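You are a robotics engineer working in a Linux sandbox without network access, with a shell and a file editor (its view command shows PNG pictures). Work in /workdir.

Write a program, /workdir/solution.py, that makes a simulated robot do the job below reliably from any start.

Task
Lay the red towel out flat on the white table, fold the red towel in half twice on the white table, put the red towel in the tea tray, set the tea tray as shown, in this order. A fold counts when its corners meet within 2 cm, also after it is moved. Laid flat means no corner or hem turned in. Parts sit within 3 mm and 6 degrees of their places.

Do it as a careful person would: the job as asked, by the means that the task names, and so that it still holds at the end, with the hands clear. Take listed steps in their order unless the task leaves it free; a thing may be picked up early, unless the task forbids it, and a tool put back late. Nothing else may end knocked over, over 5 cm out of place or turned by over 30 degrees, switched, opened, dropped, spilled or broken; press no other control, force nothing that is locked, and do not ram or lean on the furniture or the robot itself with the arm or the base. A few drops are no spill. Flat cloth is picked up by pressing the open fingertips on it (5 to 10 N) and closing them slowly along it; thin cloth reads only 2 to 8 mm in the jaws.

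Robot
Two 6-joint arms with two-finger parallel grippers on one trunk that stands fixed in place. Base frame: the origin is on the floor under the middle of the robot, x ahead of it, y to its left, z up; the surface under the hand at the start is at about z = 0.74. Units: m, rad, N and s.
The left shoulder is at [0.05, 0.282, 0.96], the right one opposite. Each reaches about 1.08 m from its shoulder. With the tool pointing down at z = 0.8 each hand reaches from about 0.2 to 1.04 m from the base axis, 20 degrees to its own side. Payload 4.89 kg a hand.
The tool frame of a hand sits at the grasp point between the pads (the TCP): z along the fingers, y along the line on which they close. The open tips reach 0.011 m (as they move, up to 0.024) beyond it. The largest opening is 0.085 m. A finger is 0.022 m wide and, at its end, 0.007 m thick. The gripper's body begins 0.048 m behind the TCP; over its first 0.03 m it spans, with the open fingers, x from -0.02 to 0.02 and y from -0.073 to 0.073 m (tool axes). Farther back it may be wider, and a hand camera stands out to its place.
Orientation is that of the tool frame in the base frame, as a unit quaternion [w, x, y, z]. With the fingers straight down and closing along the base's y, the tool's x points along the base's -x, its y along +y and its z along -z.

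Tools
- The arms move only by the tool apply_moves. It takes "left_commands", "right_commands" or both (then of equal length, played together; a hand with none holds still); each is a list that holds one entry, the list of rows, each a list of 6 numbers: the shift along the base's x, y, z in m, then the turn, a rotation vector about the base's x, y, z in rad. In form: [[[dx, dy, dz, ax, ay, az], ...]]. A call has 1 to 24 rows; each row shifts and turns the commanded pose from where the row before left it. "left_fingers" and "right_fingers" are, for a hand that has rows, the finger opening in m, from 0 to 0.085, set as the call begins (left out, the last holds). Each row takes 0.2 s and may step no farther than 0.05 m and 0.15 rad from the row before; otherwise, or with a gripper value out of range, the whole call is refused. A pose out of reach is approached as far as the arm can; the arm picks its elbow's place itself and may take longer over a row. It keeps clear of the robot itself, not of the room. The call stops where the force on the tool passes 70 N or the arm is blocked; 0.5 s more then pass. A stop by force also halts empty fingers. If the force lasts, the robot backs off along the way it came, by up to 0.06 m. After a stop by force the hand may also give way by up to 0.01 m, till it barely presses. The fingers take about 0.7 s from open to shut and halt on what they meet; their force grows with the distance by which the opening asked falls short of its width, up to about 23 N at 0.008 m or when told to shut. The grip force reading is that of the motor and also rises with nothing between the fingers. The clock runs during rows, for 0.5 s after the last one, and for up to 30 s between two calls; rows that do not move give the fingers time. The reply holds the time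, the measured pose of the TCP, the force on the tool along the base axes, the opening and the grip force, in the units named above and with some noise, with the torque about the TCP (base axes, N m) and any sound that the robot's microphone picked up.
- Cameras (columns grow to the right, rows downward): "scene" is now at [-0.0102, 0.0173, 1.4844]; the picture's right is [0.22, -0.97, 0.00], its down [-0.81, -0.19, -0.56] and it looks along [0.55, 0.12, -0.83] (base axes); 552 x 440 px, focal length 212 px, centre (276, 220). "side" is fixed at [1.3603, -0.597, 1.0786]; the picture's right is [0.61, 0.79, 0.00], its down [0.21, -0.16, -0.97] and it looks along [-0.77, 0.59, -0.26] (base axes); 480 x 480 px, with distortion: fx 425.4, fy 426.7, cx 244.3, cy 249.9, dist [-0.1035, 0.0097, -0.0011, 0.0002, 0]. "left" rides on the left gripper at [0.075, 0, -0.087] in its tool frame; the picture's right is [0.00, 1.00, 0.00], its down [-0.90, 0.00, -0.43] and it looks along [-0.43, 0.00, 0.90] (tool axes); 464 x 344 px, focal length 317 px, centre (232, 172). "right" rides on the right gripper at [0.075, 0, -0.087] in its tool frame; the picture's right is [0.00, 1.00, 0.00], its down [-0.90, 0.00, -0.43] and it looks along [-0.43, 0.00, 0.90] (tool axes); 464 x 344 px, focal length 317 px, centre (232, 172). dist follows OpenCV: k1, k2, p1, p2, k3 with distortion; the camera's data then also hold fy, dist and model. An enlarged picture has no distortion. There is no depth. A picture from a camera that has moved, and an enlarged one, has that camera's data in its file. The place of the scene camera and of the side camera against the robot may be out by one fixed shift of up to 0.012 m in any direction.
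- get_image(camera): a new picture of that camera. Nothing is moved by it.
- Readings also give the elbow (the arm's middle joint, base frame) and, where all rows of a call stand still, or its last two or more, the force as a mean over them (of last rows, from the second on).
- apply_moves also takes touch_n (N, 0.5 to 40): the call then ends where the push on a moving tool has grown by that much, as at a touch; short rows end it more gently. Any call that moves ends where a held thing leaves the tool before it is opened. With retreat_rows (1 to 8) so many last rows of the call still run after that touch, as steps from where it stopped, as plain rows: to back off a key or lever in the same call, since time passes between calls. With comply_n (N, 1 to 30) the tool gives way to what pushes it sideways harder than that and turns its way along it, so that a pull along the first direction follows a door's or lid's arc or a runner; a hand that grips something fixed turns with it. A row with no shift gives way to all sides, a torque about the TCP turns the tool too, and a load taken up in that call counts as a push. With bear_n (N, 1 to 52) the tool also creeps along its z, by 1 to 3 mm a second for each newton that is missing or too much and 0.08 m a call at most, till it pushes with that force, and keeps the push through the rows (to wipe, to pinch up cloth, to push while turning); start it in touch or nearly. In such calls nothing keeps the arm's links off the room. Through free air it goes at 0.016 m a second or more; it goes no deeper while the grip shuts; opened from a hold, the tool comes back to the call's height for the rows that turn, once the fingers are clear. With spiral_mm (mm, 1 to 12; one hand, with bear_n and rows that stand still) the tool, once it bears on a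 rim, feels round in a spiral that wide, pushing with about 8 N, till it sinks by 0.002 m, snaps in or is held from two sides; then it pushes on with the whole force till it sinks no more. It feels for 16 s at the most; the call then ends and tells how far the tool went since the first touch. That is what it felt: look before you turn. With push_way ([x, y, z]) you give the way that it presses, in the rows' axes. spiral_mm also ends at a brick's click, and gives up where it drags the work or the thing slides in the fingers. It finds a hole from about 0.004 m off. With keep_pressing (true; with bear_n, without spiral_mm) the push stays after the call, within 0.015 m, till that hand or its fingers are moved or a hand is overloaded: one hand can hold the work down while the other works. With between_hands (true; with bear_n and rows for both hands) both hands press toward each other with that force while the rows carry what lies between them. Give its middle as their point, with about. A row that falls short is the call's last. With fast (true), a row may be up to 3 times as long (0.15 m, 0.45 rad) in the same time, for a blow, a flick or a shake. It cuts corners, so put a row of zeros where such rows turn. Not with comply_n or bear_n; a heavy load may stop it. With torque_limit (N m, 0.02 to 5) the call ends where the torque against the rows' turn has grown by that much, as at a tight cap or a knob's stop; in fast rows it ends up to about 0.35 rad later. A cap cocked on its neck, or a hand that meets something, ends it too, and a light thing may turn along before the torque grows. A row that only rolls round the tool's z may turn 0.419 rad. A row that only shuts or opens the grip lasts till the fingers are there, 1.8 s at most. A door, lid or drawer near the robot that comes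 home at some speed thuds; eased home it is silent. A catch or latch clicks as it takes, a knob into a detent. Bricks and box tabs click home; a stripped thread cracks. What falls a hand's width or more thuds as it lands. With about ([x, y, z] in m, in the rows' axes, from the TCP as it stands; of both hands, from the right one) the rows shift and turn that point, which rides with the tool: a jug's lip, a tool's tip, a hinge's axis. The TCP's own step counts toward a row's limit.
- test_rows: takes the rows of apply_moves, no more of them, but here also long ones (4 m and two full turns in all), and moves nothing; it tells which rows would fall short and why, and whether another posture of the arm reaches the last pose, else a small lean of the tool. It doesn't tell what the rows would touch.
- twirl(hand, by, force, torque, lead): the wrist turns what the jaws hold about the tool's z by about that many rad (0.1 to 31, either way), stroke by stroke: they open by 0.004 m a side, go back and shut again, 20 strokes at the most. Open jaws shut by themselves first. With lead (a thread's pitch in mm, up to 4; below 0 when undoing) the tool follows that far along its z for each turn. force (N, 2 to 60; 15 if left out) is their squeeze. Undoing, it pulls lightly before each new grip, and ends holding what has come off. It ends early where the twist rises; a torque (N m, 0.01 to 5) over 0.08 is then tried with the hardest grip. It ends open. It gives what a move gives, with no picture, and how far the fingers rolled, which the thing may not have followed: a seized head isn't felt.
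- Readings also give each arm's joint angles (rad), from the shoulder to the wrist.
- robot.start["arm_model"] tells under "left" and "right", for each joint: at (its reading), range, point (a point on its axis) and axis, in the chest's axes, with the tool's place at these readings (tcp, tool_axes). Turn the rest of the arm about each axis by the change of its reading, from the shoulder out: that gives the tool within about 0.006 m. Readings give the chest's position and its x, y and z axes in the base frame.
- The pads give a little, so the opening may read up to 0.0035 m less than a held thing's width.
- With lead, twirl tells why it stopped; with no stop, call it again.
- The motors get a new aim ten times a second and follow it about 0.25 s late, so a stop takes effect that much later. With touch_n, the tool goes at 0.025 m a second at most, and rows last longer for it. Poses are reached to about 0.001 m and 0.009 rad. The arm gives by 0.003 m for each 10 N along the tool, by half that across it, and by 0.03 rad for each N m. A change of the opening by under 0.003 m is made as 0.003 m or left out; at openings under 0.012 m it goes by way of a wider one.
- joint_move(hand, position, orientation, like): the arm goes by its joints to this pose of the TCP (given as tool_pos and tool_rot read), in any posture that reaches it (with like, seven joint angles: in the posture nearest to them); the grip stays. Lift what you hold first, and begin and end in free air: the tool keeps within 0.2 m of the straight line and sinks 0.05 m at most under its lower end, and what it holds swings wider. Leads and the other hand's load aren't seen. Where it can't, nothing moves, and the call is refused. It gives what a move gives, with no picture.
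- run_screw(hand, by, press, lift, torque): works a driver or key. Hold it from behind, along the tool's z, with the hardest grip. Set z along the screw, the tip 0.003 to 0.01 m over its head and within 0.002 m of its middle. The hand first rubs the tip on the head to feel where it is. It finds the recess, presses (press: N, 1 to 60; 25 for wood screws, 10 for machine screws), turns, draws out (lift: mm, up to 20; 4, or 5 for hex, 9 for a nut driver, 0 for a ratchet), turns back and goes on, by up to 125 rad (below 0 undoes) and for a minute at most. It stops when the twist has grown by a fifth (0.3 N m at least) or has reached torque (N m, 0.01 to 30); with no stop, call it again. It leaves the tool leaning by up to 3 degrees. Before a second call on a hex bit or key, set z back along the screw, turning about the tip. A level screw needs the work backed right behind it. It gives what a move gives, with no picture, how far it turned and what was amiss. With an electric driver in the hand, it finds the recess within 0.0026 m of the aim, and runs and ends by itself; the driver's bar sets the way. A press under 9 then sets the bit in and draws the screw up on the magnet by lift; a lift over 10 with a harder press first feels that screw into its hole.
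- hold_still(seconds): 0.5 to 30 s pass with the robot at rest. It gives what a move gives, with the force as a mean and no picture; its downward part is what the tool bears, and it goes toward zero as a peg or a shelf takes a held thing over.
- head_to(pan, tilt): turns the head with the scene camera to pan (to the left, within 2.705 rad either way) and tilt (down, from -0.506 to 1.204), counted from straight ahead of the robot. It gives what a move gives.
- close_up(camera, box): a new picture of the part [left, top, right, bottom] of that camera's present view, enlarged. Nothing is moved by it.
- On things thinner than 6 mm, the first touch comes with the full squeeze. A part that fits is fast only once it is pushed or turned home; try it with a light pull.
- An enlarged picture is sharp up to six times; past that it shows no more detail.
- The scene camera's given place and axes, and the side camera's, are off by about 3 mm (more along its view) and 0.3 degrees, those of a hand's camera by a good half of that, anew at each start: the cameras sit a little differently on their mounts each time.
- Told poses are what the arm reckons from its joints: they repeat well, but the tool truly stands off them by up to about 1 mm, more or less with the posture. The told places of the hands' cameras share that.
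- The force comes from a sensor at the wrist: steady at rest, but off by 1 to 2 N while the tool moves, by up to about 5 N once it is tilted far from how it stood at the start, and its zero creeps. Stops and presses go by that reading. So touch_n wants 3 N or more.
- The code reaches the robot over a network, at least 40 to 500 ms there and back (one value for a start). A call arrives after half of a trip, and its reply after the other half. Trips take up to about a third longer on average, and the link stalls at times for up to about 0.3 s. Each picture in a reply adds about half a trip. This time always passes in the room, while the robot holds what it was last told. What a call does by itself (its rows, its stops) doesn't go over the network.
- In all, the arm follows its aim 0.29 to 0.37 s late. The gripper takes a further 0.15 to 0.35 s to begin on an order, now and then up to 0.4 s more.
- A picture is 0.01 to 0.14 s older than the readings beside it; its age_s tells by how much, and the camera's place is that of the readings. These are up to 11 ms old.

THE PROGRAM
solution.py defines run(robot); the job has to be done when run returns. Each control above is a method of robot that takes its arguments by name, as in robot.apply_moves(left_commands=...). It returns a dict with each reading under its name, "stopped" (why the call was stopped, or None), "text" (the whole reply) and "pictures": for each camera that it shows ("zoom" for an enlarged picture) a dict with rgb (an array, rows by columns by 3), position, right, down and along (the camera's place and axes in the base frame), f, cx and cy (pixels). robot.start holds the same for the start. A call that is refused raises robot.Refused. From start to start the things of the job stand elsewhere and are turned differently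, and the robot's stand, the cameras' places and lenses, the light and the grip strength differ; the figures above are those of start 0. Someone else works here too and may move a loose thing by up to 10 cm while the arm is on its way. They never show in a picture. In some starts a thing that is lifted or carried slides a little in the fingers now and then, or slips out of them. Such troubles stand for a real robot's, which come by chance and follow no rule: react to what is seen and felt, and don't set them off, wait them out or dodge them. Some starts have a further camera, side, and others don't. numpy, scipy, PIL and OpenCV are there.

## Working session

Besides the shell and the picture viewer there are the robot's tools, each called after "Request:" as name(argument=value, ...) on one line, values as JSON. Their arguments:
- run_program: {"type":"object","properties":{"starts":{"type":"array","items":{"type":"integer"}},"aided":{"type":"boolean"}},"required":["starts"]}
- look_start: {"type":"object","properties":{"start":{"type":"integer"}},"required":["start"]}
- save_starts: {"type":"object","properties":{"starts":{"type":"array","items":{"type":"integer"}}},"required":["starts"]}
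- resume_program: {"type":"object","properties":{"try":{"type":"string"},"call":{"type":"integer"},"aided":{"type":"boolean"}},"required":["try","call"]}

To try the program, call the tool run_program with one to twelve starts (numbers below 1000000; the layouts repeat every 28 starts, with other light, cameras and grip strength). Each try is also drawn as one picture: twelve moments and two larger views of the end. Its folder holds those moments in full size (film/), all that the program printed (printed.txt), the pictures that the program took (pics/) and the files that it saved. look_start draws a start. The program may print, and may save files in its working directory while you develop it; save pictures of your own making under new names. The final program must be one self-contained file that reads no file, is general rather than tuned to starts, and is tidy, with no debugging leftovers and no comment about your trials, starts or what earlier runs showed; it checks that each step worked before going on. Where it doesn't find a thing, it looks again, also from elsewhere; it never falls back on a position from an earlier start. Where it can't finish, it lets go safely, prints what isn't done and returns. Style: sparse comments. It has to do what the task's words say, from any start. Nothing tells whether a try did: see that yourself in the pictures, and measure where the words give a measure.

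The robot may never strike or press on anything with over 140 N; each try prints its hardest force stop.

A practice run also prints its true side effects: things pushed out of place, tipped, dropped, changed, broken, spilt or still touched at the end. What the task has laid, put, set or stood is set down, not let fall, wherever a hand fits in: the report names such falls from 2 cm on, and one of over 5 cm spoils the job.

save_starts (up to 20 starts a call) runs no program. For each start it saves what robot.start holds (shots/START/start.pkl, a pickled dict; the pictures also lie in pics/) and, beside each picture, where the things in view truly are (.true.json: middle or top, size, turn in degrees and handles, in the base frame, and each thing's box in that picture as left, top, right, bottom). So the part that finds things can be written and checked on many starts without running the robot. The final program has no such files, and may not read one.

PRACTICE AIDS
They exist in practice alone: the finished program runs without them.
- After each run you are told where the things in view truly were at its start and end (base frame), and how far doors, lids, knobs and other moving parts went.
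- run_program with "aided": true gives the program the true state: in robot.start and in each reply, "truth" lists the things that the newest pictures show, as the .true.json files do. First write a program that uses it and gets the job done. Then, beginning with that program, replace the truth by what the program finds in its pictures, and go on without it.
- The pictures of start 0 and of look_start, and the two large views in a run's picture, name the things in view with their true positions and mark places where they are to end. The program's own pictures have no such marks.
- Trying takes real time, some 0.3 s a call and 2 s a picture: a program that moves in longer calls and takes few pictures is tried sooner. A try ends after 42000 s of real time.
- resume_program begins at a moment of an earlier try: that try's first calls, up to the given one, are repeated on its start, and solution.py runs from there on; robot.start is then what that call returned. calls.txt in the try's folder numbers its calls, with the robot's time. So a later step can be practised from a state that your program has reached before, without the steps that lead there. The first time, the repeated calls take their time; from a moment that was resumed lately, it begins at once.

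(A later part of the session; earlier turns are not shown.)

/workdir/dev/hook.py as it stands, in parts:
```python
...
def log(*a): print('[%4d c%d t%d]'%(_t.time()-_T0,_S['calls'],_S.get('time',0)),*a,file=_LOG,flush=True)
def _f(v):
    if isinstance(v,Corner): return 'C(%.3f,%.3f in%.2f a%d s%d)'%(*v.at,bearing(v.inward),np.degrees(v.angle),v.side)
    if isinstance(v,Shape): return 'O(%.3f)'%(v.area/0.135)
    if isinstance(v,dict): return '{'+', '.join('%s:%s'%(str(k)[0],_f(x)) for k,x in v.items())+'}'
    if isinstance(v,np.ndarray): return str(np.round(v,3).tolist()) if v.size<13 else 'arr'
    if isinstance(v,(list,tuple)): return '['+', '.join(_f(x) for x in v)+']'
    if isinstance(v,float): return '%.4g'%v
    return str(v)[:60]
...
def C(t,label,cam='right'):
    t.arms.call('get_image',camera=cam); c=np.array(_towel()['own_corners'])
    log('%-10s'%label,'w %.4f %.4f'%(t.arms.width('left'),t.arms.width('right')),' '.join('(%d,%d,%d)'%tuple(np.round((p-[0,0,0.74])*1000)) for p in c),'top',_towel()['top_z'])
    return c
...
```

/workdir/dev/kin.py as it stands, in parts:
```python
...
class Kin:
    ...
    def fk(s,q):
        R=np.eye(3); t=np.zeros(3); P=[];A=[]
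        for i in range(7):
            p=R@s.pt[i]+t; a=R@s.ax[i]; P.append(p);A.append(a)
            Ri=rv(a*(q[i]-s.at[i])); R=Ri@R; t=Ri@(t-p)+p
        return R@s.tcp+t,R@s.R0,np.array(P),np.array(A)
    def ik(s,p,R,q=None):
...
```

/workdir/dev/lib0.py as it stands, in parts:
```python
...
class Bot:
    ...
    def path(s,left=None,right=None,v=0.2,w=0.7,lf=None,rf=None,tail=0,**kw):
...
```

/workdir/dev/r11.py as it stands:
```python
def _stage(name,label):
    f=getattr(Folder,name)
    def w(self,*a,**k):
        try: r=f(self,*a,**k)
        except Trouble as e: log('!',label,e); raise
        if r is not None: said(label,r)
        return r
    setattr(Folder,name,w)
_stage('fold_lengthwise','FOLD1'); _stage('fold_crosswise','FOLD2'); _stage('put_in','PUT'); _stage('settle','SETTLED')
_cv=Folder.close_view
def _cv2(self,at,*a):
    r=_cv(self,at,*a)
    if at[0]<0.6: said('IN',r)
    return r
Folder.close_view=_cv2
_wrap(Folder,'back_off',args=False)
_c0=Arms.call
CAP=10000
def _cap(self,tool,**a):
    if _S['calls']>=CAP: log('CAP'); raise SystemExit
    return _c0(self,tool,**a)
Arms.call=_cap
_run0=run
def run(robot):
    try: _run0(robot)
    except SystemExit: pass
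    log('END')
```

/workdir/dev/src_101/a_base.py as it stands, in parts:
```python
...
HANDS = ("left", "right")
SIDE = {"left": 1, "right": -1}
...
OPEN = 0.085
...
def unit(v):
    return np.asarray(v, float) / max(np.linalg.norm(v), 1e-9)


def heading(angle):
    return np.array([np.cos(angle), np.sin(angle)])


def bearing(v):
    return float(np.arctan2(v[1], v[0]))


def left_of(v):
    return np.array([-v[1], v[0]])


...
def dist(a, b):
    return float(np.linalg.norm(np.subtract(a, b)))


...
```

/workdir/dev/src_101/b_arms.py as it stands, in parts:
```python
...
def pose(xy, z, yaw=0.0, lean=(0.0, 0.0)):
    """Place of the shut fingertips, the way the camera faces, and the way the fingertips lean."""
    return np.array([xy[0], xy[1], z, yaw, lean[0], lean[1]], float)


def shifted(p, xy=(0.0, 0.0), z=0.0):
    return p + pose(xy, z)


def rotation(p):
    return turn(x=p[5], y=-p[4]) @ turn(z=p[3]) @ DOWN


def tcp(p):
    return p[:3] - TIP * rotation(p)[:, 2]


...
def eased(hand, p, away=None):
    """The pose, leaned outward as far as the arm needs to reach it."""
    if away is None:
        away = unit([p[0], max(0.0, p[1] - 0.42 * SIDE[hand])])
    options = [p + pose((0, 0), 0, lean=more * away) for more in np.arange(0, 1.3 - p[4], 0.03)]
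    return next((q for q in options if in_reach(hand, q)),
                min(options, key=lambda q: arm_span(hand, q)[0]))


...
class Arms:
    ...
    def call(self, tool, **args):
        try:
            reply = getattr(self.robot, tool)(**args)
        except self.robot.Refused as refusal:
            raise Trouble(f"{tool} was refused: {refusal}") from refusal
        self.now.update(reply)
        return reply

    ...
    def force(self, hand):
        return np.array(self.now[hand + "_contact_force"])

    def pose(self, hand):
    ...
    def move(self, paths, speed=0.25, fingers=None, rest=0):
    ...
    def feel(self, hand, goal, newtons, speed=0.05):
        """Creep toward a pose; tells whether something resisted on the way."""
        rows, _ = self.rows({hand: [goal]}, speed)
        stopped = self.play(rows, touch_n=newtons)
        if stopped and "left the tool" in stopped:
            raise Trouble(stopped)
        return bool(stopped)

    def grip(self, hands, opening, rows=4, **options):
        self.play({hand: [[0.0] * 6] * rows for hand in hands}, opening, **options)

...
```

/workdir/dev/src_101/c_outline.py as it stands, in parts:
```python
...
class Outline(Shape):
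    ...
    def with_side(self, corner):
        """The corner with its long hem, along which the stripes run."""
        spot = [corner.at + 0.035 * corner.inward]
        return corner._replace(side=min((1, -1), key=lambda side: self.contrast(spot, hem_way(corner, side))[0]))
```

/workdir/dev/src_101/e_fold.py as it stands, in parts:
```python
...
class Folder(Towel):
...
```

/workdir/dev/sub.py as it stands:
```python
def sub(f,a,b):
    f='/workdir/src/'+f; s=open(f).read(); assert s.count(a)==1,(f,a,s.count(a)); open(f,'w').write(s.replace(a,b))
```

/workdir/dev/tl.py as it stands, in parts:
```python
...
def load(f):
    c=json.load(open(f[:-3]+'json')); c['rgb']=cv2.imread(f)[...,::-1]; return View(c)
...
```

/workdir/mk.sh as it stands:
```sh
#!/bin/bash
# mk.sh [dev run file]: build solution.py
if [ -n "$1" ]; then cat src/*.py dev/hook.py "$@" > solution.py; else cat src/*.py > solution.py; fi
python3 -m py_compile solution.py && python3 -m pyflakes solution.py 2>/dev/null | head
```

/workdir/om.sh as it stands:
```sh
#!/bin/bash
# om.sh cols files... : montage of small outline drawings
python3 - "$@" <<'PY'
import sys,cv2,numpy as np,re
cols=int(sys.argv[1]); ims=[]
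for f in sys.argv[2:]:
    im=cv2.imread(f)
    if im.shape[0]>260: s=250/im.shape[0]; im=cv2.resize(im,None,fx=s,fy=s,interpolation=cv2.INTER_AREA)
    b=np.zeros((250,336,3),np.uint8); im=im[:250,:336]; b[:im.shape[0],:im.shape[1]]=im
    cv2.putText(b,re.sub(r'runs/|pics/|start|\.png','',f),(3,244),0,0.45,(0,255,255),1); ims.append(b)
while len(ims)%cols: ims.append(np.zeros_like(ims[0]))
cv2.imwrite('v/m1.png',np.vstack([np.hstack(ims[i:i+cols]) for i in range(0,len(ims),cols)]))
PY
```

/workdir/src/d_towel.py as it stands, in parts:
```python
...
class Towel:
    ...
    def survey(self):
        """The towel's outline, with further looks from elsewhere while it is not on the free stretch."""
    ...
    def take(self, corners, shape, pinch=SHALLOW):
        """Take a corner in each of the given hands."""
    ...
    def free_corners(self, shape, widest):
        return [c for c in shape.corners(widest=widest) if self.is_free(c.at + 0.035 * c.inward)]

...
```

View /workdir/v/m1.png

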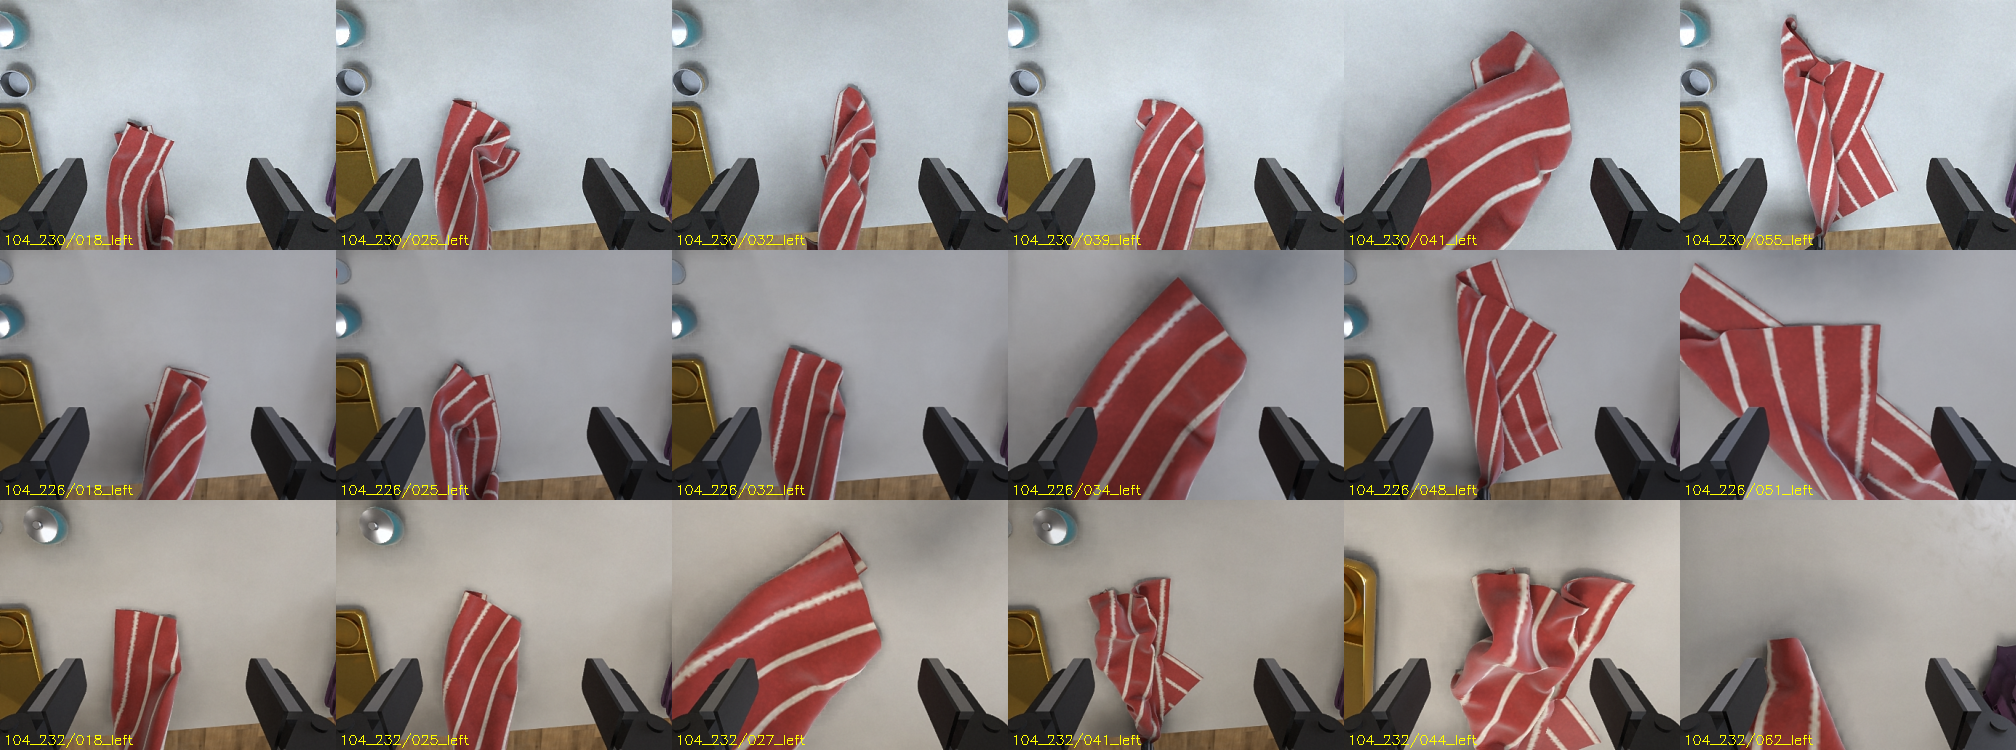

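```bash
cd /workdir && cat dev/clear.py | head -60; cat > dev/x.py <<'E'
HANG={'right':(0.72,-0.08),'left':(0.74,0.05)}
def air(t,holder,taker):
    a=t.arms
    at=np.array([HANG[holder][0],t.mid+HANG[holder][1]])
    hw=unit(at-[0.06,0.42*SIDE[holder]])
    a.move({holder:[shifted(a.pose(holder),z=max(0,1.0-a.pose(holder)[2])),pose(at,1.40,bearing(hw)+SIDE[holder]*(-1.2),1.0*hw)]},0.22,rest=3)
    yaw=-SIDE[taker]*0.9; w=heading(yaw)
    for s in (0.07,-0.07):
        a.move({taker:pose(at-0.2*w+s*left_of(w),0.93,yaw-s*2.5,1.25*heading(yaw-s*2.5))},fingers=OPEN,rest=2)
        c=C(t,'view',taker)
    a.call('get_image',camera='scene')
    tip=c[c[:,2].argmin()]
    g=pose(tip[:2]+0.018*w,tip[2]+0.016,yaw,1.55*w)
    a.move({taker:[shifted(g,-0.1*w,-0.012),shifted(g,z=-0.012),g]},0.12,rest=1)
    C(t,'at',taker)
    a.grip([taker],0.0,5)
    C(t,'shut',taker); log('force',a.now[taker+'_grasp_force'])
    return at,w
def run(robot):
    a=Arms(robot); t=Folder(a)
    shape=t.survey()
    tips=t.free_corners(shape,3.0)
    first=shape.with_side(min(tips,key=lambda c:c.angle-6*dist(c.at,shape.middle)+12*max(0,c.at[0]-0.95)))
    t.take({'right':first},shape)
    at,w=air(t,'right','left')
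    a.move({'right':pose((0.8,t.mid-0.25),1.1,np.pi/2),'left':pose((0.8,t.mid+0.15),1.05,-np.pi/2,(0,-0.2))},0.15,rest=2); C(t,'level','scene')
    r=a.feel('right',shifted(a.pose('right'),-0.15*Y),4.0); C(t,'taut %s'%r,'scene'); log(_f(a.pose('left')),_f(a.pose('right')),_f(a.force('right')))
E
./mk.sh dev/r11.py dev/x.py
```

```text
import sys,inspect
sys.path.insert(0,'/workdir/dev')
from kin import Kin
exec(open('/workdir/dev/mock.py').read().split("if __name__")[0])
U,V=np.meshgrid(np.linspace(0.23,0.68,46),np.linspace(0,1,32))
LEAF=np.stack([U,0.238+0.147*V,0.74+0.265*V],-1).reshape(-1,3)
class M(Mock):
    def __init__(s,*a):
        super().__init__(*a); s.k={h:Kin(s.start['arm_model'][h],np.array([0,0,0.96])) for h in s.p}; s.q={h:None for h in s.p}; s.rep={}
    def spheres(s,h,p,R):
        q,ok=s.k[h].ik(p,R,s.q[h]); s.q[h]=q; _,_,P,A=s.k[h].fk(q)
        out=unit(P[4]-P[5]); S=[]
        for t in np.linspace(0,1,8): S.append((P[3]+t*(P[4]-P[3]),0.05,'fore'))
        for t in np.linspace(-0.02,0.13,5): S.append((P[4]-t*out,0.052,'w1'))
        for t in np.linspace(-0.2,1,4): S.append((P[5]+t*(p-0.242*R[:,2]-P[5]),0.05,'w2'))
        for t in np.linspace(0.09,0.26,5): S.append((p-t*R[:,2],0.048,'w3'))
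        S.append((p+R@[0.075,0,-0.087],0.03,'cam'))
        for y in(-0.05,0.05): S.append((p+R@[0,y,-0.05],0.028,'grip'))
        return S
    def apply_moves(s,**a):
        fn=[f.function+':%d'%f.lineno for f in inspect.stack() if f.filename.endswith('solution.py') and f.function not in('call','_c','play','move','w','carry','travel','shift','grip','_cy2','<module>')][0]
        for h in s.p:
            p,R=s.p[h].copy(),s.R[h]
            for r in a.get(h+'_commands',[[]])[0]:
                p=p+r[:3]; R=Rot.from_rotvec(r[3:])*R
                d,n=min((np.linalg.norm(LEAF-c,axis=1).min()-rad,n) for c,rad,n in s.spheres(h,p,R.as_matrix()))
                if d<s.rep.get(fn,(0.05,))[0]: s.rep[fn]=(round(d,3),h,n,p.round(3))
        return super().apply_moves(**a)
os.makedirs('/tmp/mock',exist_ok=True); os.chdir('/tmp/mock')
g=runpy.run_path('/workdir/solution.py'); globals().update(g)
m=M(); t=Folder(Arms(m)); t.edge=-0.281; t.mid=t.edge+LONG/2+0.022
exec(sys.argv[1])
for k,v in m.rep.items(): print(k,v)
```

Request:
run_program(starts=[230,232], aided=true)

```text
start 230: the program crashed; ended at 27 s after 10 calls; force stops 0; side effects: tt towel is still touched; picture: runs/105_start230/film.png
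truly, at the start (base frame, m): red towel middle [0.93, -0.099, 0.768], its own corners [[0.955, -0.094, 0.741], [1.036, -0.099, 0.741], [0.87, -0.072, 0.755], [0.772, -0.155, 0.743]], 17% lying open; white table top [0.87, 0.035, 0.74], turned 0.0 degrees; tea tray top [0.395, -0.188, 0.744], turned 0.0 degrees; glass holder middle [0.245, 0.059, 0.755], turned -5.0 degrees; gold-rimmed tea glass middle [0.253, 0.128, 0.78], turned -179.0 degrees; glass holder middle [0.334, 0.047, 0.755], turned -3.0 degrees; gold-rimmed tea glass middle [0.345, 0.126, 0.78], turned 7.0 degrees; glass holder middle [0.539, 0.046, 0.755], turned 118.0 degrees; gold-rimmed tea glass middle [0.43, 0.078, 0.78], turned 7.0 degrees; sugar shaker middle [0.542, 0.131, 0.772], turned 49.0 degrees; hex nut middle [0.686, 0.458, 0.809], turned 93.0 degrees; hex nut middle [0.642, 0.46, 0.809], turned 89.0 degrees; tea tray leaflet middle [0.439, 0.299, 0.873], turned -1.0 degrees; hex nut middle [0.64, 0.493, 0.809], turned 90.0 degrees; hex nut middle [0.686, 0.495, 0.809], turned 92.0 degrees; upholstery button middle [0.52, 0.45, 0.806], turned 90.0 degrees
truly, at the end (base frame, m): red towel middle [0.73, -0.147, 1.179], its own corners [[0.702, -0.176, 1.016], [0.763, -0.085, 0.931], [0.769, -0.188, 1.154], [0.753, -0.181, 1.398]], 13% lying open; white table top [0.87, 0.035, 0.74], turned 0.0 degrees; tea tray top [0.395, -0.188, 0.744], turned 0.0 degrees; glass holder middle [0.245, 0.059, 0.755], turned -5.0 degrees; gold-rimmed tea glass middle [0.253, 0.128, 0.78], turned -179.0 degrees; glass holder middle [0.334, 0.047, 0.755], turned -3.0 degrees; gold-rimmed tea glass middle [0.345, 0.126, 0.78], turned 7.0 degrees; glass holder middle [0.539, 0.046, 0.755], turned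 118.0 degrees; gold-rimmed tea glass middle [0.43, 0.078, 0.78], turned 7.0 degrees; sugar shaker middle [0.542, 0.131, 0.772], turned 49.0 degrees; tea tray leaflet middle [0.441, 0.297, 0.873], turned -1.0 degrees; hex nut middle [0.642, 0.46, 0.809], turned 89.0 degrees; hex nut middle [0.686, 0.458, 0.809], turned 93.0 degrees; tea tray middle [0.395, -0.145, 0.752], turned 0.0 degrees; upholstery button middle [0.52, 0.45, 0.806], turned 90.0 degrees; hex nut middle [0.64, 0.493, 0.809], turned 90.0 degrees
truly, parts that move: button press lever turns from 0 (shut) to 80 (open) degrees: -0 at the start, -0 to -0 on the way, -0 at the end
Traceback (most recent call last):
  File "solution.py", line 1666, in run
    at,w=air(t,'right','left')
         ~~~^^^^^^^^^^^^^^^^^^
  File "solution.py", line 1650, in air
    a.move({taker:pose(at-0.2*w+s*left_of(w),0.93,yaw-s*2.5,1.25*heading(yaw-s*2.5))},fingers=OPEN,rest=2)
    ~~~~~~^^^^^^^^^^^^^^^^^^^^^^^^^^^^^^^^^^^^^^^^^^^^^^^^^^^^^^^^^^^^^^^^^^^^^^^^^^^^^^^^^^^^^^^^^^^^^^^^
  File "solution.py", line 245, in move
    raise Trouble(stopped)
<run_path>.Trouble: stopped in row 13 (left hand): the arm was blocked (forearm on something outside); the commanded pose is now the measured one

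start 232: the program crashed; ended at 24 s after 10 calls; force stops 0; side effects: tt towel is still touched; picture: runs/105_start232/film.png
truly, at the start (base frame, m): red towel middle [0.93, -0.049, 0.768], its own corners [[0.955, -0.044, 0.741], [1.036, -0.049, 0.741], [0.87, -0.022, 0.755], [0.772, -0.105, 0.743]], 17% lying open; white table top [0.87, 0.085, 0.74], turned 0.0 degrees; tea tray top [0.395, -0.138, 0.744], turned 0.0 degrees; glass holder middle [0.256, 0.097, 0.755], turned 16.0 degrees; gold-rimmed tea glass middle [0.291, 0.177, 0.78], turned 1.0 degrees; glass holder middle [0.357, 0.107, 0.755], turned -4.0 degrees; gold-rimmed tea glass middle [0.367, 0.192, 0.78], turned -4.0 degrees; glass holder middle [0.442, 0.114, 0.755], turned 164.0 degrees; gold-rimmed tea glass middle [0.506, 0.193, 0.78], turned 142.0 degrees; sugar shaker middle [0.605, 0.191, 0.772], turned 1.0 degrees; tea tray leaflet middle [0.44, 0.344, 0.873], turned 0.0 degrees; upholstery button middle [0.52, 0.5, 0.806], turned 90.0 degrees; upholstery button middle [0.52, 0.545, 0.806], turned 90.0 degrees; button press ram middle [0.36, 0.55, 0.896], slid to 0.0 (shut 0.0, open 0.042); button press lever middle [0.375, 0.582, 1.125], turned to -0.0 degrees (shut 0.0, open 80.0); upholstery button middle [0.52, 0.59, 0.806], turned 90.0 degrees
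truly, at the end (base frame, m): red towel middle [0.718, -0.098, 1.164], its own corners [[0.763, -0.097, 0.993], [0.68, -0.15, 0.911], [0.766, -0.056, 1.159], [0.751, -0.12, 1.389]], 11% lying open; white table top [0.87, 0.085, 0.74], turned 0.0 degrees; tea tray top [0.395, -0.138, 0.744], turned 0.0 degrees; glass holder middle [0.256, 0.097, 0.755], turned 16.0 degrees; gold-rimmed tea glass middle [0.291, 0.177, 0.78], turned 1.0 degrees; glass holder middle [0.357, 0.107, 0.755], turned -4.0 degrees; gold-rimmed tea glass middle [0.367, 0.192, 0.78], turned -4.0 degrees; glass holder middle [0.442, 0.114, 0.755], turned 164.0 degrees; gold-rimmed tea glass middle [0.506, 0.193, 0.78], turned 142.0 degrees; sugar shaker middle [0.605, 0.191, 0.772], turned 1.0 degrees; tea tray leaflet middle [0.439, 0.325, 0.873], turned 0.0 degrees; tea tray middle [0.395, -0.095, 0.752], turned 0.0 degrees; hex nut middle [0.686, 0.509, 0.809], turned 93.0 degrees; upholstery button middle [0.52, 0.5, 0.806], turned 90.0 degrees; hex nut middle [0.686, 0.545, 0.809], turned 92.0 degrees
truly, parts that move: button press ram slides from 0 (shut) to 42 (open) mm: 0 at the start, 0 to 0 on the way, 0 at the end; button press lever turns from 0 (shut) to 80 (open) degrees: -0 at the start, -0 to -0 on the way, -0 at the end
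Traceback (most recent call last):
  File "solution.py", line 1666, in run
    at,w=air(t,'right','left')
         ~~~^^^^^^^^^^^^^^^^^^
  File "solution.py", line 1650, in air
    a.move({taker:pose(at-0.2*w+s*left_of(w),0.93,yaw-s*2.5,1.25*heading(yaw-s*2.5))},fingers=OPEN,rest=2)
    ~~~~~~^^^^^^^^^^^^^^^^^^^^^^^^^^^^^^^^^^^^^^^^^^^^^^^^^^^^^^^^^^^^^^^^^^^^^^^^^^^^^^^^^^^^^^^^^^^^^^^^
  File "solution.py", line 245, in move
    raise Trouble(stopped)
<run_path>.Trouble: stopped in row 13 (left hand): the arm was blocked (forearm on something outside); the commanded pose is now the measured one
```

```bash
cd /workdir && cat dev/kin.py | head -50; sed -n 1,60p dev/mock.py
```

```text
import numpy as np
from scipy.spatial.transform import Rotation as Rot
DOWN=np.diag([-1.,1,-1])
def rv(v):
    v=np.asarray(v,float); a=np.linalg.norm(v)
    if a<1e-12: return np.eye(3)
    x,y,z=v/a; K=np.array([[0,-z,y],[z,0,-x],[-y,x,0]])
    return np.eye(3)+np.sin(a)*K+(1-np.cos(a))*K@K
def Rz(a): return rv([0,0,a])
def Rx(a): return rv([a,0,0])
def Ry(a): return rv([0,a,0])
class Kin:
    def __init__(s,m,chest):
        s.at=np.array(m['at']); s.pt=np.array(m['point'])+chest; s.ax=np.array(m['axis']); s.tcp=np.array(m['tcp'])+chest
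        s.R0=np.array(m['tool_axes']).T; s.rng=np.array(m['range'])
    def fk(s,q):
        R=np.eye(3); t=np.zeros(3); P=[];A=[]
        for i in range(7):
            p=R@s.pt[i]+t; a=R@s.ax[i]; P.append(p);A.append(a)
            Ri=rv(a*(q[i]-s.at[i])); R=Ri@R; t=Ri@(t-p)+p
        return R@s.tcp+t,R@s.R0,np.array(P),np.array(A)
    def ik(s,p,R,q=None):
        q=(s.at if q is None else q).copy()
        for it in range(80):
            t,Rt,P,A=s.fk(q)
            e=np.r_[p-t,0.3*Rot.from_matrix(R@Rt.T).as_rotvec()]
            if np.linalg.norm(e)<2e-4: return q,True
            J=np.vstack([np.cross(A,t-P).T,0.3*A.T])
            dq=J.T@np.linalg.solve(J@J.T+1e-4*np.eye(6),e)
            q=np.clip(q+dq*min(1,0.4/np.abs(dq).max()),s.rng[:,0]+[0,0,0,0.15,0,0,0],s.rng[:,1])
        return q,False
import numpy as np, cv2, pickle, os, sys, runpy
from scipy.spatial.transform import Rotation as Rot
class Mock:
    class Refused(Exception): pass
    def __init__(s,rect=(0.68,0.98,-0.265,0.185)):
        s.start=pickle.load(open('/workdir/shots/0/start.pkl','rb')); s.rect=rect; s.t=0
        s.p={h:np.array(s.start[h+'_tool_pos']) for h in('left','right')}
        s.R={h:Rot.from_quat(np.roll(s.start[h+'_tool_rot'],-1)) for h in s.p}; s.w={h:0.085 for h in s.p}; s.yaw={h:0. for h in s.p}; s.held=0.003
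    def st(s):
        d={'time':s.t,'stopped':None,'text':''}
        for h in s.p:
            d.update({h+'_tool_pos':s.p[h].tolist(),h+'_tool_rot':np.roll(s.R[h].as_quat(),1).tolist(),h+'_grip_width':max(s.w[h],s.held),h+'_contact_force':[0,0,0],h+'_grasp_force':20,h+'_joint angles':[0,0,0,0,0,0,s.yaw[h]*(1 if h=='left' else -1)]})
        return d
    def apply_moves(s,**a):
        n=set()
        for h in s.p:
            if h+'_commands' in a:
                rows=np.array(a[h+'_commands'][0]); n.add(len(rows)); assert 0<len(rows)<=24
                assert np.linalg.norm(rows[:,:3],axis=1).max()<=0.05 and np.linalg.norm(rows[:,3:],axis=1).max()<=0.15,rows
                if 'touch_n' in a: rows=rows[:max(1,len(rows)//4)]
                for r in rows: s.p[h]=s.p[h]+r[:3]; s.yaw[h]-=r[3:]@s.R[h].as_matrix()[:,2]; s.R[h]=Rot.from_rotvec(r[3:])*s.R[h]
                s.w[h]=a.get(h+'_fingers',s.w[h]); assert 0<=s.w[h]<=0.085
        assert len(n)==1; s.t+=0.2*n.pop()+0.6
        d=s.st()
        if 'touch_n' in a: d['stopped']='touch'
        return d
    def hold_still(s,seconds): s.t+=seconds; return s.st()
    def get_image(s,camera):
        if camera not in s.p: return {'pictures':{}}
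        R=s.R[camera].as_matrix(); o=s.p[camera]+R@[0.075,0,-0.087]; A=np.array([[0,1,0],[-.903,0,-.43],[-.43,0,.903]])@R.T
        v,u=np.mgrid[0:688,0:928]/2+.25; d=np.stack([(u-232)/317,(v-172)/317,np.ones_like(u)],-1)@A; P=o+d*((0.742-o[2])/d[...,2:])
        im=np.full(P.shape,200.); im[P[...,1]<-0.28]=(190,140,80); x0,x1,y0,y1=s.rect
        m=(P[...,0]>x0)&(P[...,0]<x1)&(P[...,1]>y0)&(P[...,1]<y1); im[m]=(190,70,70)
        im[m&((P[...,0]-x0-0.003)%0.048<0.006)]=220
        return {'pictures':{camera:dict(rgb=cv2.resize(im,(464,344),interpolation=cv2.INTER_AREA).astype(np.uint8),position=o,right=A[0],down=A[1],along=A[2],f=317,cx=232,cy=172)}}
if __name__=='__main__':
    os.makedirs('/tmp/mock',exist_ok=True); os.chdir('/tmp/mock'); os.system('rm -f *.png')
    g=runpy.run_path('/workdir/solution.py')
    if len(sys.argv)>1: globals().update(g); exec(sys.argv[1])
    else: g['run'](Mock())
    print(open('log.txt').read()[-1500:])
```

```bash
cd /workdir && cat > dev/cl2.py <<'E'
import sys,pickle
sys.path.insert(0,'/workdir/dev')
from kin import Kin
import glob
exec(''.join(open(f).read() for f in sorted(glob.glob('/workdir/src/[a-d]*.py'))))
start=pickle.load(open('/workdir/shots/0/start.pkl','rb'))
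K={h:Kin(start['arm_model'][h],np.array([0,0,0.96])) for h in HANDS}
def world(edge):
    U,V=np.meshgrid(np.linspace(0.23,0.68,46),np.linspace(0,1,32))
    leaf=np.stack([U,edge+0.281+0.238+0.147*V,0.74+0.265*V],-1).reshape(-1,3)
    U,V=np.meshgrid(np.linspace(0.22,0.66,45),np.linspace(0.33,0.52,20))
    tea=np.stack([U,edge+V,0*U+0.82],-1).reshape(-1,3)
    return leaf,tea
def spheres(h,P,q=None):
    R=rotation(P); p=tcp(P)
    if q is None:
        for t in np.linspace(0,1,6):
            Q=pose((0.6,0.27*SIDE[h]),1.09)*(1-t)+t*P; q,ok=K[h].ik(tcp(Q),rotation(Q),q)
    q,ok=K[h].ik(p,R,q); _,_,J,A=K[h].fk(q)
    out=unit(J[4]-J[5]); S=[]
    for t in np.linspace(0,1,8): S.append((J[3]+t*(J[4]-J[3]),0.05,'fore'))
    for t in np.linspace(-0.02,0.13,5): S.append((J[4]-t*out,0.052,'w1'))
    for t in np.linspace(-0.2,1,4): S.append((J[5]+t*(p-0.242*R[:,2]-J[5]),0.05,'w2'))
    for t in np.linspace(0.09,0.26,5): S.append((p-t*R[:,2],0.048,'w3'))
    S.append((p+R@[0.075,0,-0.087],0.03,'cam'))
    for y in(-0.05,0.05): S.append((p+R@[0,y,-0.05],0.028,'grip'))
    return S,q,ok
def clear(h,P,edge):
    S,q,ok=spheres(h,P); leaf,tea=world(edge)
    f=lambda W:min((int(1000*(np.linalg.norm(W-c,axis=1).min()-r)),n) for c,r,n in S)
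    return 'ok' if ok else 'NO',f(leaf),f(tea),min((int(1000*(c[2]-r-0.765)),n) for c,r,n in S),q.round(1).tolist()
if __name__=='__main__': exec(sys.argv[1])
E
python3 dev/cl2.py "
for edge in (-0.331,):
  mid=edge+0.2495
  for zt in (0.93,1.02):
    for yaw in (-0.5,-0.9,-1.3,-1.6):
      for back,lean,dz in ((0,1.55,0),(0.2,1.55,0),(0.2,1.2,0.0),(0.1,1.2,0.0)):
        w=heading(yaw); P=pose(np.array([0.72,mid-0.12])-back*w,zt+dz,yaw,lean*w)
        print(zt,yaw,back,lean,*clear('left',P,edge))
for z in (1.4,1.5,1.55):
  for x in (0.68,0.72,0.76):
    P=eased('right',pose((x,-0.15),z,np.pi/2)); print(P.round(2),in_reach('right',P),clear('right',P,-0.281)[::4])
"
```

```text
0.93 -0.5 0 1.55 ok (120, 'w1') (-35, 'w1') (0, 'w2') [0.7, 1.1, 0.0, 1.3, 4.0, 1.7, 0.0]
0.93 -0.5 0.2 1.55 ok (41, 'w1') (-43, 'w2') (0, 'w2') [0.7, 0.9, 0.0, 1.9, 4.4, 1.8, 0.0]
0.93 -0.5 0.2 1.2 ok (76, 'w1') (45, 'w2') (99, 'w2') [0.7, 0.7, 0.0, 2.0, 3.9, 1.8, 0.1]
0.93 -0.5 0.1 1.2 ok (116, 'w1') (45, 'w2') (99, 'w2') [0.7, 0.8, 0.0, 1.7, 3.7, 1.7, 0.1]
0.93 -0.9 0 1.55 ok (38, 'w1') (-45, 'w2') (0, 'w2') [0.5, 1.1, 0.0, 1.3, 4.0, 1.2, -0.0]
0.93 -0.9 0.2 1.55 ok (-44, 'w1') (-43, 'w2') (0, 'w2') [0.3, 0.9, 0.0, 2.0, 4.5, 1.0, -0.0]
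0.93 -0.9 0.2 1.2 ok (-46, 'w1') (47, 'w2') (102, 'w2') [0.3, 0.7, 0.0, 2.1, 3.9, 1.0, -0.2]
0.93 -0.9 0.1 1.2 ok (13, 'w1') (46, 'w2') (101, 'w2') [0.4, 0.8, 0.0, 1.8, 3.7, 1.1, -0.2]
0.93 -1.3 0 1.55 ok (-7, 'w1') (-43, 'w2') (0, 'w2') [0.4, 1.2, 0.0, 1.1, 3.9, 0.6, -0.0]
0.93 -1.3 0.2 1.55 ok (-46, 'w1') (6, 'w1') (0, 'w2') [0.1, 1.0, 0.0, 1.7, 4.2, 0.3, -0.1]
0.93 -1.3 0.2 1.2 ok (-45, 'w1') (50, 'cam') (105, 'cam') [0.1, 0.7, 0.0, 1.9, 3.3, 0.5, -0.7]
0.93 -1.3 0.1 1.2 ok (-40, 'w1') (50, 'cam') (105, 'cam') [0.3, 0.8, 0.0, 1.6, 3.4, 0.6, -0.6]
0.93 -1.6 0 1.55 ok (2, 'fore') (9, 'w1') (0, 'w2') [0.3, 1.3, 0.0, 0.8, 3.7, 0.3, -0.1]
0.93 -1.6 0.2 1.55 ok (-40, 'w1') (48, 'cam') (62, 'cam') [0.0, 0.9, 0.0, 1.6, 2.6, 0.0, -1.5]
0.93 -1.6 0.2 1.2 ok (-34, 'w1') (76, 'cam') (105, 'cam') [0.1, 0.7, 0.0, 1.5, 2.4, 0.4, -1.5]
0.93 -1.6 0.1 1.2 ok (-38, 'w1') (74, 'cam') (105, 'cam') [0.2, 0.9, 0.0, 1.4, 2.7, 0.4, -1.1]
1.02 -0.5 0 1.55 ok (163, 'w1') (53, 'w1') (90, 'w2') [0.7, 1.0, 0.0, 1.4, 3.9, 1.7, 0.0]
1.02 -0.5 0.2 1.55 ok (85, 'w1') (35, 'w2') (90, 'w2') [0.7, 0.7, 0.0, 2.0, 4.2, 1.8, 0.0]
1.02 -0.5 0.2 1.2 ok (119, 'w1') (135, 'w2') (189, 'w2') [0.7, 0.5, 0.0, 2.0, 3.7, 1.8, 0.1]
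1.02 -0.5 0.1 1.2 ok (159, 'w1') (134, 'w2') (189, 'w2') [0.7, 0.6, 0.0, 1.7, 3.6, 1.7, 0.1]
1.02 -0.9 0 1.55 ok (81, 'w1') (35, 'w2') (90, 'w2') [0.5, 1.0, 0.0, 1.4, 3.9, 1.2, -0.0]
1.02 -0.9 0.2 1.55 ok (-42, 'fore') (35, 'w2') (90, 'w2') [0.3, 0.7, 0.0, 2.0, 4.3, 1.0, -0.0]
1.02 -0.9 0.2 1.2 ok (-13, 'w1') (137, 'w2') (192, 'w2') [0.3, 0.4, 0.0, 2.1, 3.7, 1.0, -0.2]
1.02 -0.9 0.1 1.2 ok (56, 'w1') (136, 'w2') (191, 'w2') [0.4, 0.6, 0.0, 1.8, 3.5, 1.1, -0.2]
1.02 -1.3 0 1.55 ok (34, 'w1') (35, 'w2') (90, 'w2') [0.4, 1.1, 0.0, 1.2, 3.8, 0.6, -0.0]
1.02 -1.3 0.2 1.55 ok (-43, 'w1') (54, 'w2') (90, 'w2') [0.1, 0.8, 0.0, 1.7, 4.0, 0.3, -0.1]
1.02 -1.3 0.2 1.2 ok (-7, 'w1') (140, 'cam') (195, 'cam') [0.1, 0.5, 0.0, 1.9, 3.1, 0.5, -0.7]
1.02 -1.3 0.1 1.2 ok (2, 'w1') (140, 'cam') (195, 'cam') [0.3, 0.7, 0.0, 1.6, 3.2, 0.6, -0.6]
1.02 -1.6 0 1.55 ok (40, 'fore') (54, 'w2') (90, 'w2') [0.3, 1.2, 0.0, 0.9, 3.6, 0.3, -0.1]
1.02 -1.6 0.2 1.55 ok (-40, 'w1') (114, 'cam') (152, 'cam') [0.0, 0.7, 0.0, 1.6, 2.4, 0.0, -1.5]
1.02 -1.6 0.2 1.2 ok (52, 'w1') (154, 'cam') (195, 'cam') [0.1, 0.6, 0.0, 1.5, 2.2, 0.4, -1.5]
1.02 -1.6 0.1 1.2 ok (23, 'w1') (152, 'cam') (195, 'cam') [0.2, 0.7, 0.0, 1.4, 2.5, 0.4, -1.1]
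[ 0.68 -0.15  1.4   1.57  0.36  0.14] True ('ok', [0.2, 0.4, 0.0, 0.4, 1.2, 1.5, -1.4])
[ 0.72 -0.15  1.4   1.57  0.45  0.17] True ('ok', [0.2, 0.4, 0.0, 0.5, 1.4, 1.5, -1.4])
[ 0.76 -0.15  1.4   1.57  0.51  0.18] True ('ok', [0.2, 0.5, 0.0, 0.4, 1.4, 1.5, -1.4])
[ 0.68 -0.15  1.5   1.57  0.64  0.25] True ('ok', [0.2, 0.3, 0.0, 0.4, 1.5, 1.4, -1.4])
[ 0.72 -0.15  1.5   1.57  0.7   0.26] True ('ok', [0.1, 0.4, 0.0, 0.4, 1.5, 1.4, -1.4])
[ 0.76 -0.15  1.5   1.57  0.79  0.28] True ('ok', [0.1, 0.4, 0.0, 0.5, 1.7, 1.4, -1.4])
[ 0.68 -0.15  1.55  1.57  0.78  0.31] True ('ok', [0.1, 0.3, 0.0, 0.4, 1.6, 1.4, -1.4])
[ 0.72 -0.15  1.55  1.57  0.84  0.32] True ('ok', [0.1, 0.4, 0.0, 0.4, 1.7, 1.4, -1.4])
[ 0.76 -0.15  1.55  1.57  0.93  0.33] True ('ok', [0.1, 0.4, 0.0, 0.5, 1.8, 1.4, -1.4])
```

```bash
cd /workdir && python3 dev/cl2.py "
for edge in (-0.331,-0.281):
  mid=edge+0.2495
  for zt in (1.0,):
    for yaw in (-0.1,-0.35,-0.55):
      for back,lean,dy in ((0,1.4,0),(0.1,1.4,0.09),(0.2,1.2,0.0)):
        w=heading(yaw); P=pose(np.array([0.76,mid-0.08+dy])-back*w,zt,yaw,lean*w)
        print(zt,yaw,back,lean,*clear('left',P,edge))
" && cat > dev/x.py <<'E'
HANG={'right':(0.76,-0.08),'left':(0.74,0.05)}
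def air(t,holder,taker):
    a=t.arms
    at=np.array([HANG[holder][0],t.mid+HANG[holder][1]])
    a.move({holder:[shifted(a.pose(holder),z=max(0,1.0-a.pose(holder)[2])),pose(at,1.53,-SIDE[holder]*1.2)]},0.22,rest=3)
    for s in (0.55,0.1):
        yaw=-SIDE[taker]*s; w=heading(yaw)
        a.move({taker:pose(at-0.2*w,1.07,yaw,1.2*w)},fingers=OPEN,rest=2)
        c=C(t,'view',taker)
    tip=c[c[:,2].argmin()]
    yaw=-SIDE[taker]*0.35; w=heading(yaw)
    g=pose(tip[:2]+0.018*w,tip[2]+0.014,yaw,1.4*w)
    a.move({taker:[shifted(g,-0.1*w,-0.012)]},0.2,rest=1)
    C(t,'before',taker)
    a.move({taker:[shifted(g,z=-0.012),g]},0.12,rest=1)
    C(t,'at',taker)
    a.grip([taker],0.0,5)
    C(t,'shut',taker); log('force',a.now[taker+'_grasp_force'])
    return at,w
def run(robot):
    a=Arms(robot); t=Folder(a)
    shape=t.survey()
    tips=t.free_corners(shape,3.0)
    first=shape.with_side(min(tips,key=lambda c:c.angle-6*dist(c.at,shape.middle)+12*max(0,c.at[0]-0.95)))
    t.take({'right':first},shape)
    at,w=air(t,'right','left')
    a.move({'right':pose((0.8,t.mid-0.25),1.1,np.pi/2),'left':pose((0.8,t.mid+0.15),1.1,-np.pi/2,(0,0))},0.15,rest=2); C(t,'level','left')
    r=a.feel('right',shifted(a.pose('right'),-0.15*Y),4.0); C(t,'taut %s'%r,'left'); log(_f(a.pose('left')),_f(a.pose('right')),_f(a.force('right')))
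E
./mk.sh dev/r11.py dev/x.py
```

```text
1.0 -0.1 0 1.4 ok (185, 'fore') (75, 'w1') (112, 'w2') [0.7, 1.0, 0.0, 1.2, 3.6, 2.2, 0.1]
1.0 -0.1 0.1 1.4 ok (133, 'w1') (59, 'w2') (112, 'w2') [0.7, 0.8, 0.0, 1.7, 3.9, 2.2, 0.1]
1.0 -0.1 0.2 1.2 ok (222, 'fore') (135, 'w2') (175, 'cam') [0.9, 0.7, 0.0, 1.7, 3.4, 2.3, 0.4]
1.0 -0.35 0 1.4 ok (162, 'w1') (71, 'w2') (112, 'w2') [0.6, 0.9, 0.0, 1.4, 3.7, 1.8, 0.0]
1.0 -0.35 0.1 1.4 ok (48, 'w1') (57, 'w2') (112, 'w2') [0.5, 0.7, 0.0, 1.9, 4.0, 1.8, 0.0]
1.0 -0.35 0.2 1.2 ok (129, 'w1') (115, 'w2') (170, 'w2') [0.7, 0.6, 0.0, 2.0, 3.7, 1.9, 0.1]
1.0 -0.55 0 1.4 ok (116, 'w1') (57, 'w2') (112, 'w2') [0.5, 0.9, 0.0, 1.4, 3.7, 1.6, -0.0]
1.0 -0.55 0.1 1.4 ok (-15, 'w1') (57, 'w2') (112, 'w2') [0.4, 0.7, 0.0, 2.0, 4.0, 1.4, -0.0]
1.0 -0.55 0.2 1.2 ok (50, 'w1') (114, 'w2') (169, 'w2') [0.5, 0.5, 0.0, 2.1, 3.8, 1.6, -0.0]
1.0 -0.1 0 1.4 ok (214, 'fore') (75, 'w1') (112, 'w2') [0.7, 0.9, 0.0, 1.4, 3.7, 2.1, 0.1]
1.0 -0.1 0.1 1.4 ok (129, 'w1') (59, 'w2') (112, 'w2') [0.6, 0.7, 0.0, 1.9, 4.0, 2.1, 0.1]
1.0 -0.1 0.2 1.2 ok (228, 'w1') (135, 'w2') (175, 'cam') [0.8, 0.6, 0.0, 1.9, 3.5, 2.3, 0.3]
1.0 -0.35 0 1.4 ok (158, 'w1') (72, 'w2') (112, 'w2') [0.6, 0.9, 0.0, 1.5, 3.8, 1.8, 0.0]
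1.0 -0.35 0.1 1.4 ok (43, 'w1') (57, 'w2') (112, 'w2') [0.4, 0.7, 0.0, 2.0, 4.1, 1.7, 0.0]
1.0 -0.35 0.2 1.2 ok (124, 'w1') (115, 'w2') (170, 'w2') [0.6, 0.5, 0.0, 2.1, 3.8, 1.8, 0.1]
1.0 -0.55 0 1.4 ok (112, 'w1') (57, 'w2') (112, 'w2') [0.5, 0.9, 0.0, 1.5, 3.8, 1.5, -0.0]
1.0 -0.55 0.1 1.4 ok (-17, 'w1') (57, 'w2') (112, 'w2') [0.3, 0.6, 0.0, 2.0, 4.1, 1.3, -0.0]
1.0 -0.55 0.2 1.2 ok (46, 'w1') (114, 'w2') (169, 'w2') [0.4, 0.4, 0.0, 2.2, 3.8, 1.5, -0.0]
```

Request:
run_program(starts=[230,232], aided=true)

```text
start 230: the program crashed; ended at 29 s after 13 calls; force stops 0; side effects: tt towel is still touched; picture: runs/106_start230/film.png
truly, at the start (base frame, m): red towel middle [0.93, -0.099, 0.768], its own corners [[0.955, -0.094, 0.741], [1.036, -0.099, 0.741], [0.87, -0.072, 0.755], [0.772, -0.155, 0.743]], 17% lying open; white table top [0.87, 0.035, 0.74], turned 0.0 degrees; tea tray top [0.395, -0.188, 0.744], turned 0.0 degrees; glass holder middle [0.245, 0.059, 0.755], turned -5.0 degrees; gold-rimmed tea glass middle [0.253, 0.128, 0.78], turned -179.0 degrees; glass holder middle [0.334, 0.047, 0.755], turned -3.0 degrees; gold-rimmed tea glass middle [0.345, 0.126, 0.78], turned 7.0 degrees; glass holder middle [0.539, 0.046, 0.755], turned 118.0 degrees; gold-rimmed tea glass middle [0.43, 0.078, 0.78], turned 7.0 degrees; sugar shaker middle [0.542, 0.131, 0.772], turned 49.0 degrees; hex nut middle [0.686, 0.458, 0.809], turned 93.0 degrees; hex nut middle [0.642, 0.46, 0.809], turned 89.0 degrees; tea tray leaflet middle [0.439, 0.299, 0.873], turned -1.0 degrees; hex nut middle [0.64, 0.493, 0.809], turned 90.0 degrees; hex nut middle [0.686, 0.495, 0.809], turned 92.0 degrees; upholstery button middle [0.52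, 0.45, 0.806], turned 90.0 degrees
truly, at the end (base frame, m): red towel middle [0.757, -0.152, 1.301], its own corners [[0.798, -0.166, 1.132], [0.695, -0.169, 1.049], [0.812, -0.127, 1.288], [0.789, -0.186, 1.517]], 12% lying open; tea tray top [0.395, -0.188, 0.744], turned 0.0 degrees; glass holder middle [0.245, 0.059, 0.755], turned -5.0 degrees; gold-rimmed tea glass middle [0.253, 0.128, 0.78], turned -179.0 degrees; glass holder middle [0.334, 0.047, 0.755], turned -3.0 degrees; gold-rimmed tea glass middle [0.345, 0.126, 0.78], turned 7.0 degrees; glass holder middle [0.539, 0.046, 0.755], turned 118.0 degrees; gold-rimmed tea glass middle [0.43, 0.078, 0.78], turned 7.0 degrees; sugar shaker middle [0.542, 0.131, 0.772], turned 49.0 degrees; tea tray middle [0.395, -0.145, 0.752], turned 0.0 degrees
truly, parts that move: button press lever turns from 0 (shut) to 80 (open) degrees: -0 at the start, -0 to -0 on the way, -0 at the end
Traceback (most recent call last):
  File "solution.py", line 1667, in run
    at,w=air(t,'right','left')
         ~~~^^^^^^^^^^^^^^^^^^
  File "solution.py", line 1654, in air
    a.move({taker:[shifted(g,-0.1*w,-0.012)]},0.2,rest=1)
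    ~~~~~~^^^^^^^^^^^^^^^^^^^^^^^^^^^^^^^^^^^^^^^^^^^^^^^
  File "solution.py", line 240, in move
    rows, ends = self.rows(paths, speed)
                 ~~~~~~~~~^^^^^^^^^^^^^^
  File "solution.py", line 211, in rows
    legs = {hand: (trails[hand][-1], eased(hand, path[min(k, len(path) - 1)]))
                                     ~~~~~^^^^^^^^^^^^^^^^^^^^^^^^^^^^^^^^^^^
  File "solution.py", line 161, in eased
    min(options, key=lambda q: arm_span(hand, q)[0]))
    ~~~^^^^^^^^^^^^^^^^^^^^^^^^^^^^^^^^^^^^^^^^^^^^^
ValueError: min() iterable argument is empty

start 232: the program crashed; ended at 30 s after 13 calls; force stops 0; side effects: tt towel is still touched; picture: runs/106_start232/film.png
truly, at the start (base frame, m): red towel middle [0.93, -0.049, 0.768], its own corners [[0.955, -0.044, 0.741], [1.036, -0.049, 0.741], [0.87, -0.022, 0.755], [0.772, -0.105, 0.743]], 17% lying open; white table top [0.87, 0.085, 0.74], turned 0.0 degrees; tea tray top [0.395, -0.138, 0.744], turned 0.0 degrees; glass holder middle [0.256, 0.097, 0.755], turned 16.0 degrees; gold-rimmed tea glass middle [0.291, 0.177, 0.78], turned 1.0 degrees; glass holder middle [0.357, 0.107, 0.755], turned -4.0 degrees; gold-rimmed tea glass middle [0.367, 0.192, 0.78], turned -4.0 degrees; glass holder middle [0.442, 0.114, 0.755], turned 164.0 degrees; gold-rimmed tea glass middle [0.506, 0.193, 0.78], turned 142.0 degrees; sugar shaker middle [0.605, 0.191, 0.772], turned 1.0 degrees; tea tray leaflet middle [0.44, 0.344, 0.873], turned 0.0 degrees; upholstery button middle [0.52, 0.5, 0.806], turned 90.0 degrees; upholstery button middle [0.52, 0.545, 0.806], turned 90.0 degrees; button press ram middle [0.36, 0.55, 0.896], slid to 0.0 (shut 0.0, open 0.042); button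 press lever middle [0.375, 0.582, 1.125], turned to -0.0 degrees (shut 0.0, open 80.0); upholstery button middle [0.52, 0.59, 0.806], turned 90.0 degrees
truly, at the end (base frame, m): red towel middle [0.759, -0.099, 1.298], its own corners [[0.802, -0.075, 1.126], [0.705, -0.142, 1.047], [0.83, -0.065, 1.292], [0.786, -0.135, 1.528]], 12% lying open; white table top [0.87, 0.085, 0.74], turned 0.0 degrees; tea tray top [0.395, -0.138, 0.744], turned 0.0 degrees; glass holder middle [0.256, 0.097, 0.755], turned 16.0 degrees; gold-rimmed tea glass middle [0.291, 0.177, 0.78], turned 1.0 degrees; glass holder middle [0.357, 0.107, 0.755], turned -4.0 degrees; gold-rimmed tea glass middle [0.367, 0.192, 0.78], turned -4.0 degrees; glass holder middle [0.442, 0.114, 0.755], turned 164.0 degrees; gold-rimmed tea glass middle [0.506, 0.193, 0.78], turned 142.0 degrees; sugar shaker middle [0.605, 0.191, 0.772], turned 1.0 degrees; tea tray middle [0.395, -0.095, 0.752], turned 0.0 degrees
truly, parts that move: button press ram slides from 0 (shut) to 42 (open) mm: 0 at the start, 0 to 0 on the way, 0 at the end; button press lever turns from 0 (shut) to 80 (open) degrees: -0 at the start, -0 to -0 on the way, -0 at the end
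Traceback (most recent call last):
  File "solution.py", line 1667, in run
    at,w=air(t,'right','left')
         ~~~^^^^^^^^^^^^^^^^^^
  File "solution.py", line 1654, in air
    a.move({taker:[shifted(g,-0.1*w,-0.012)]},0.2,rest=1)
    ~~~~~~^^^^^^^^^^^^^^^^^^^^^^^^^^^^^^^^^^^^^^^^^^^^^^^
  File "solution.py", line 240, in move
    rows, ends = self.rows(paths, speed)
                 ~~~~~~~~~^^^^^^^^^^^^^^
  File "solution.py", line 211, in rows
    legs = {hand: (trails[hand][-1], eased(hand, path[min(k, len(path) - 1)]))
                                     ~~~~~^^^^^^^^^^^^^^^^^^^^^^^^^^^^^^^^^^^
  File "solution.py", line 161, in eased
    min(options, key=lambda q: arm_span(hand, q)[0]))
    ~~~^^^^^^^^^^^^^^^^^^^^^^^^^^^^^^^^^^^^^^^^^^^^^
ValueError: min() iterable argument is empty
```

```bash
cd /workdir && python3 - <<'E'
exec(open('dev/sub.py').read())
sub('b_arms.py','np.arange(0, 1.3 - p[4], 0.03)','np.arange(0, max(1.3 - p[4], 0.01), 0.03)')
E
./mk.sh dev/r11.py dev/x.py; cat runs/106_start230/calls.txt | tail -4; ./om.sh 4 $(ls runs/106_start230/pics/*_left.png | tail -2) $(ls runs/106_start232/pics/*_left.png | tail -2)
```

```text
10 26.6 s apply_moves
11 26.7 s get_image
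12 29.1 s apply_moves
13 29.3 s get_image
```

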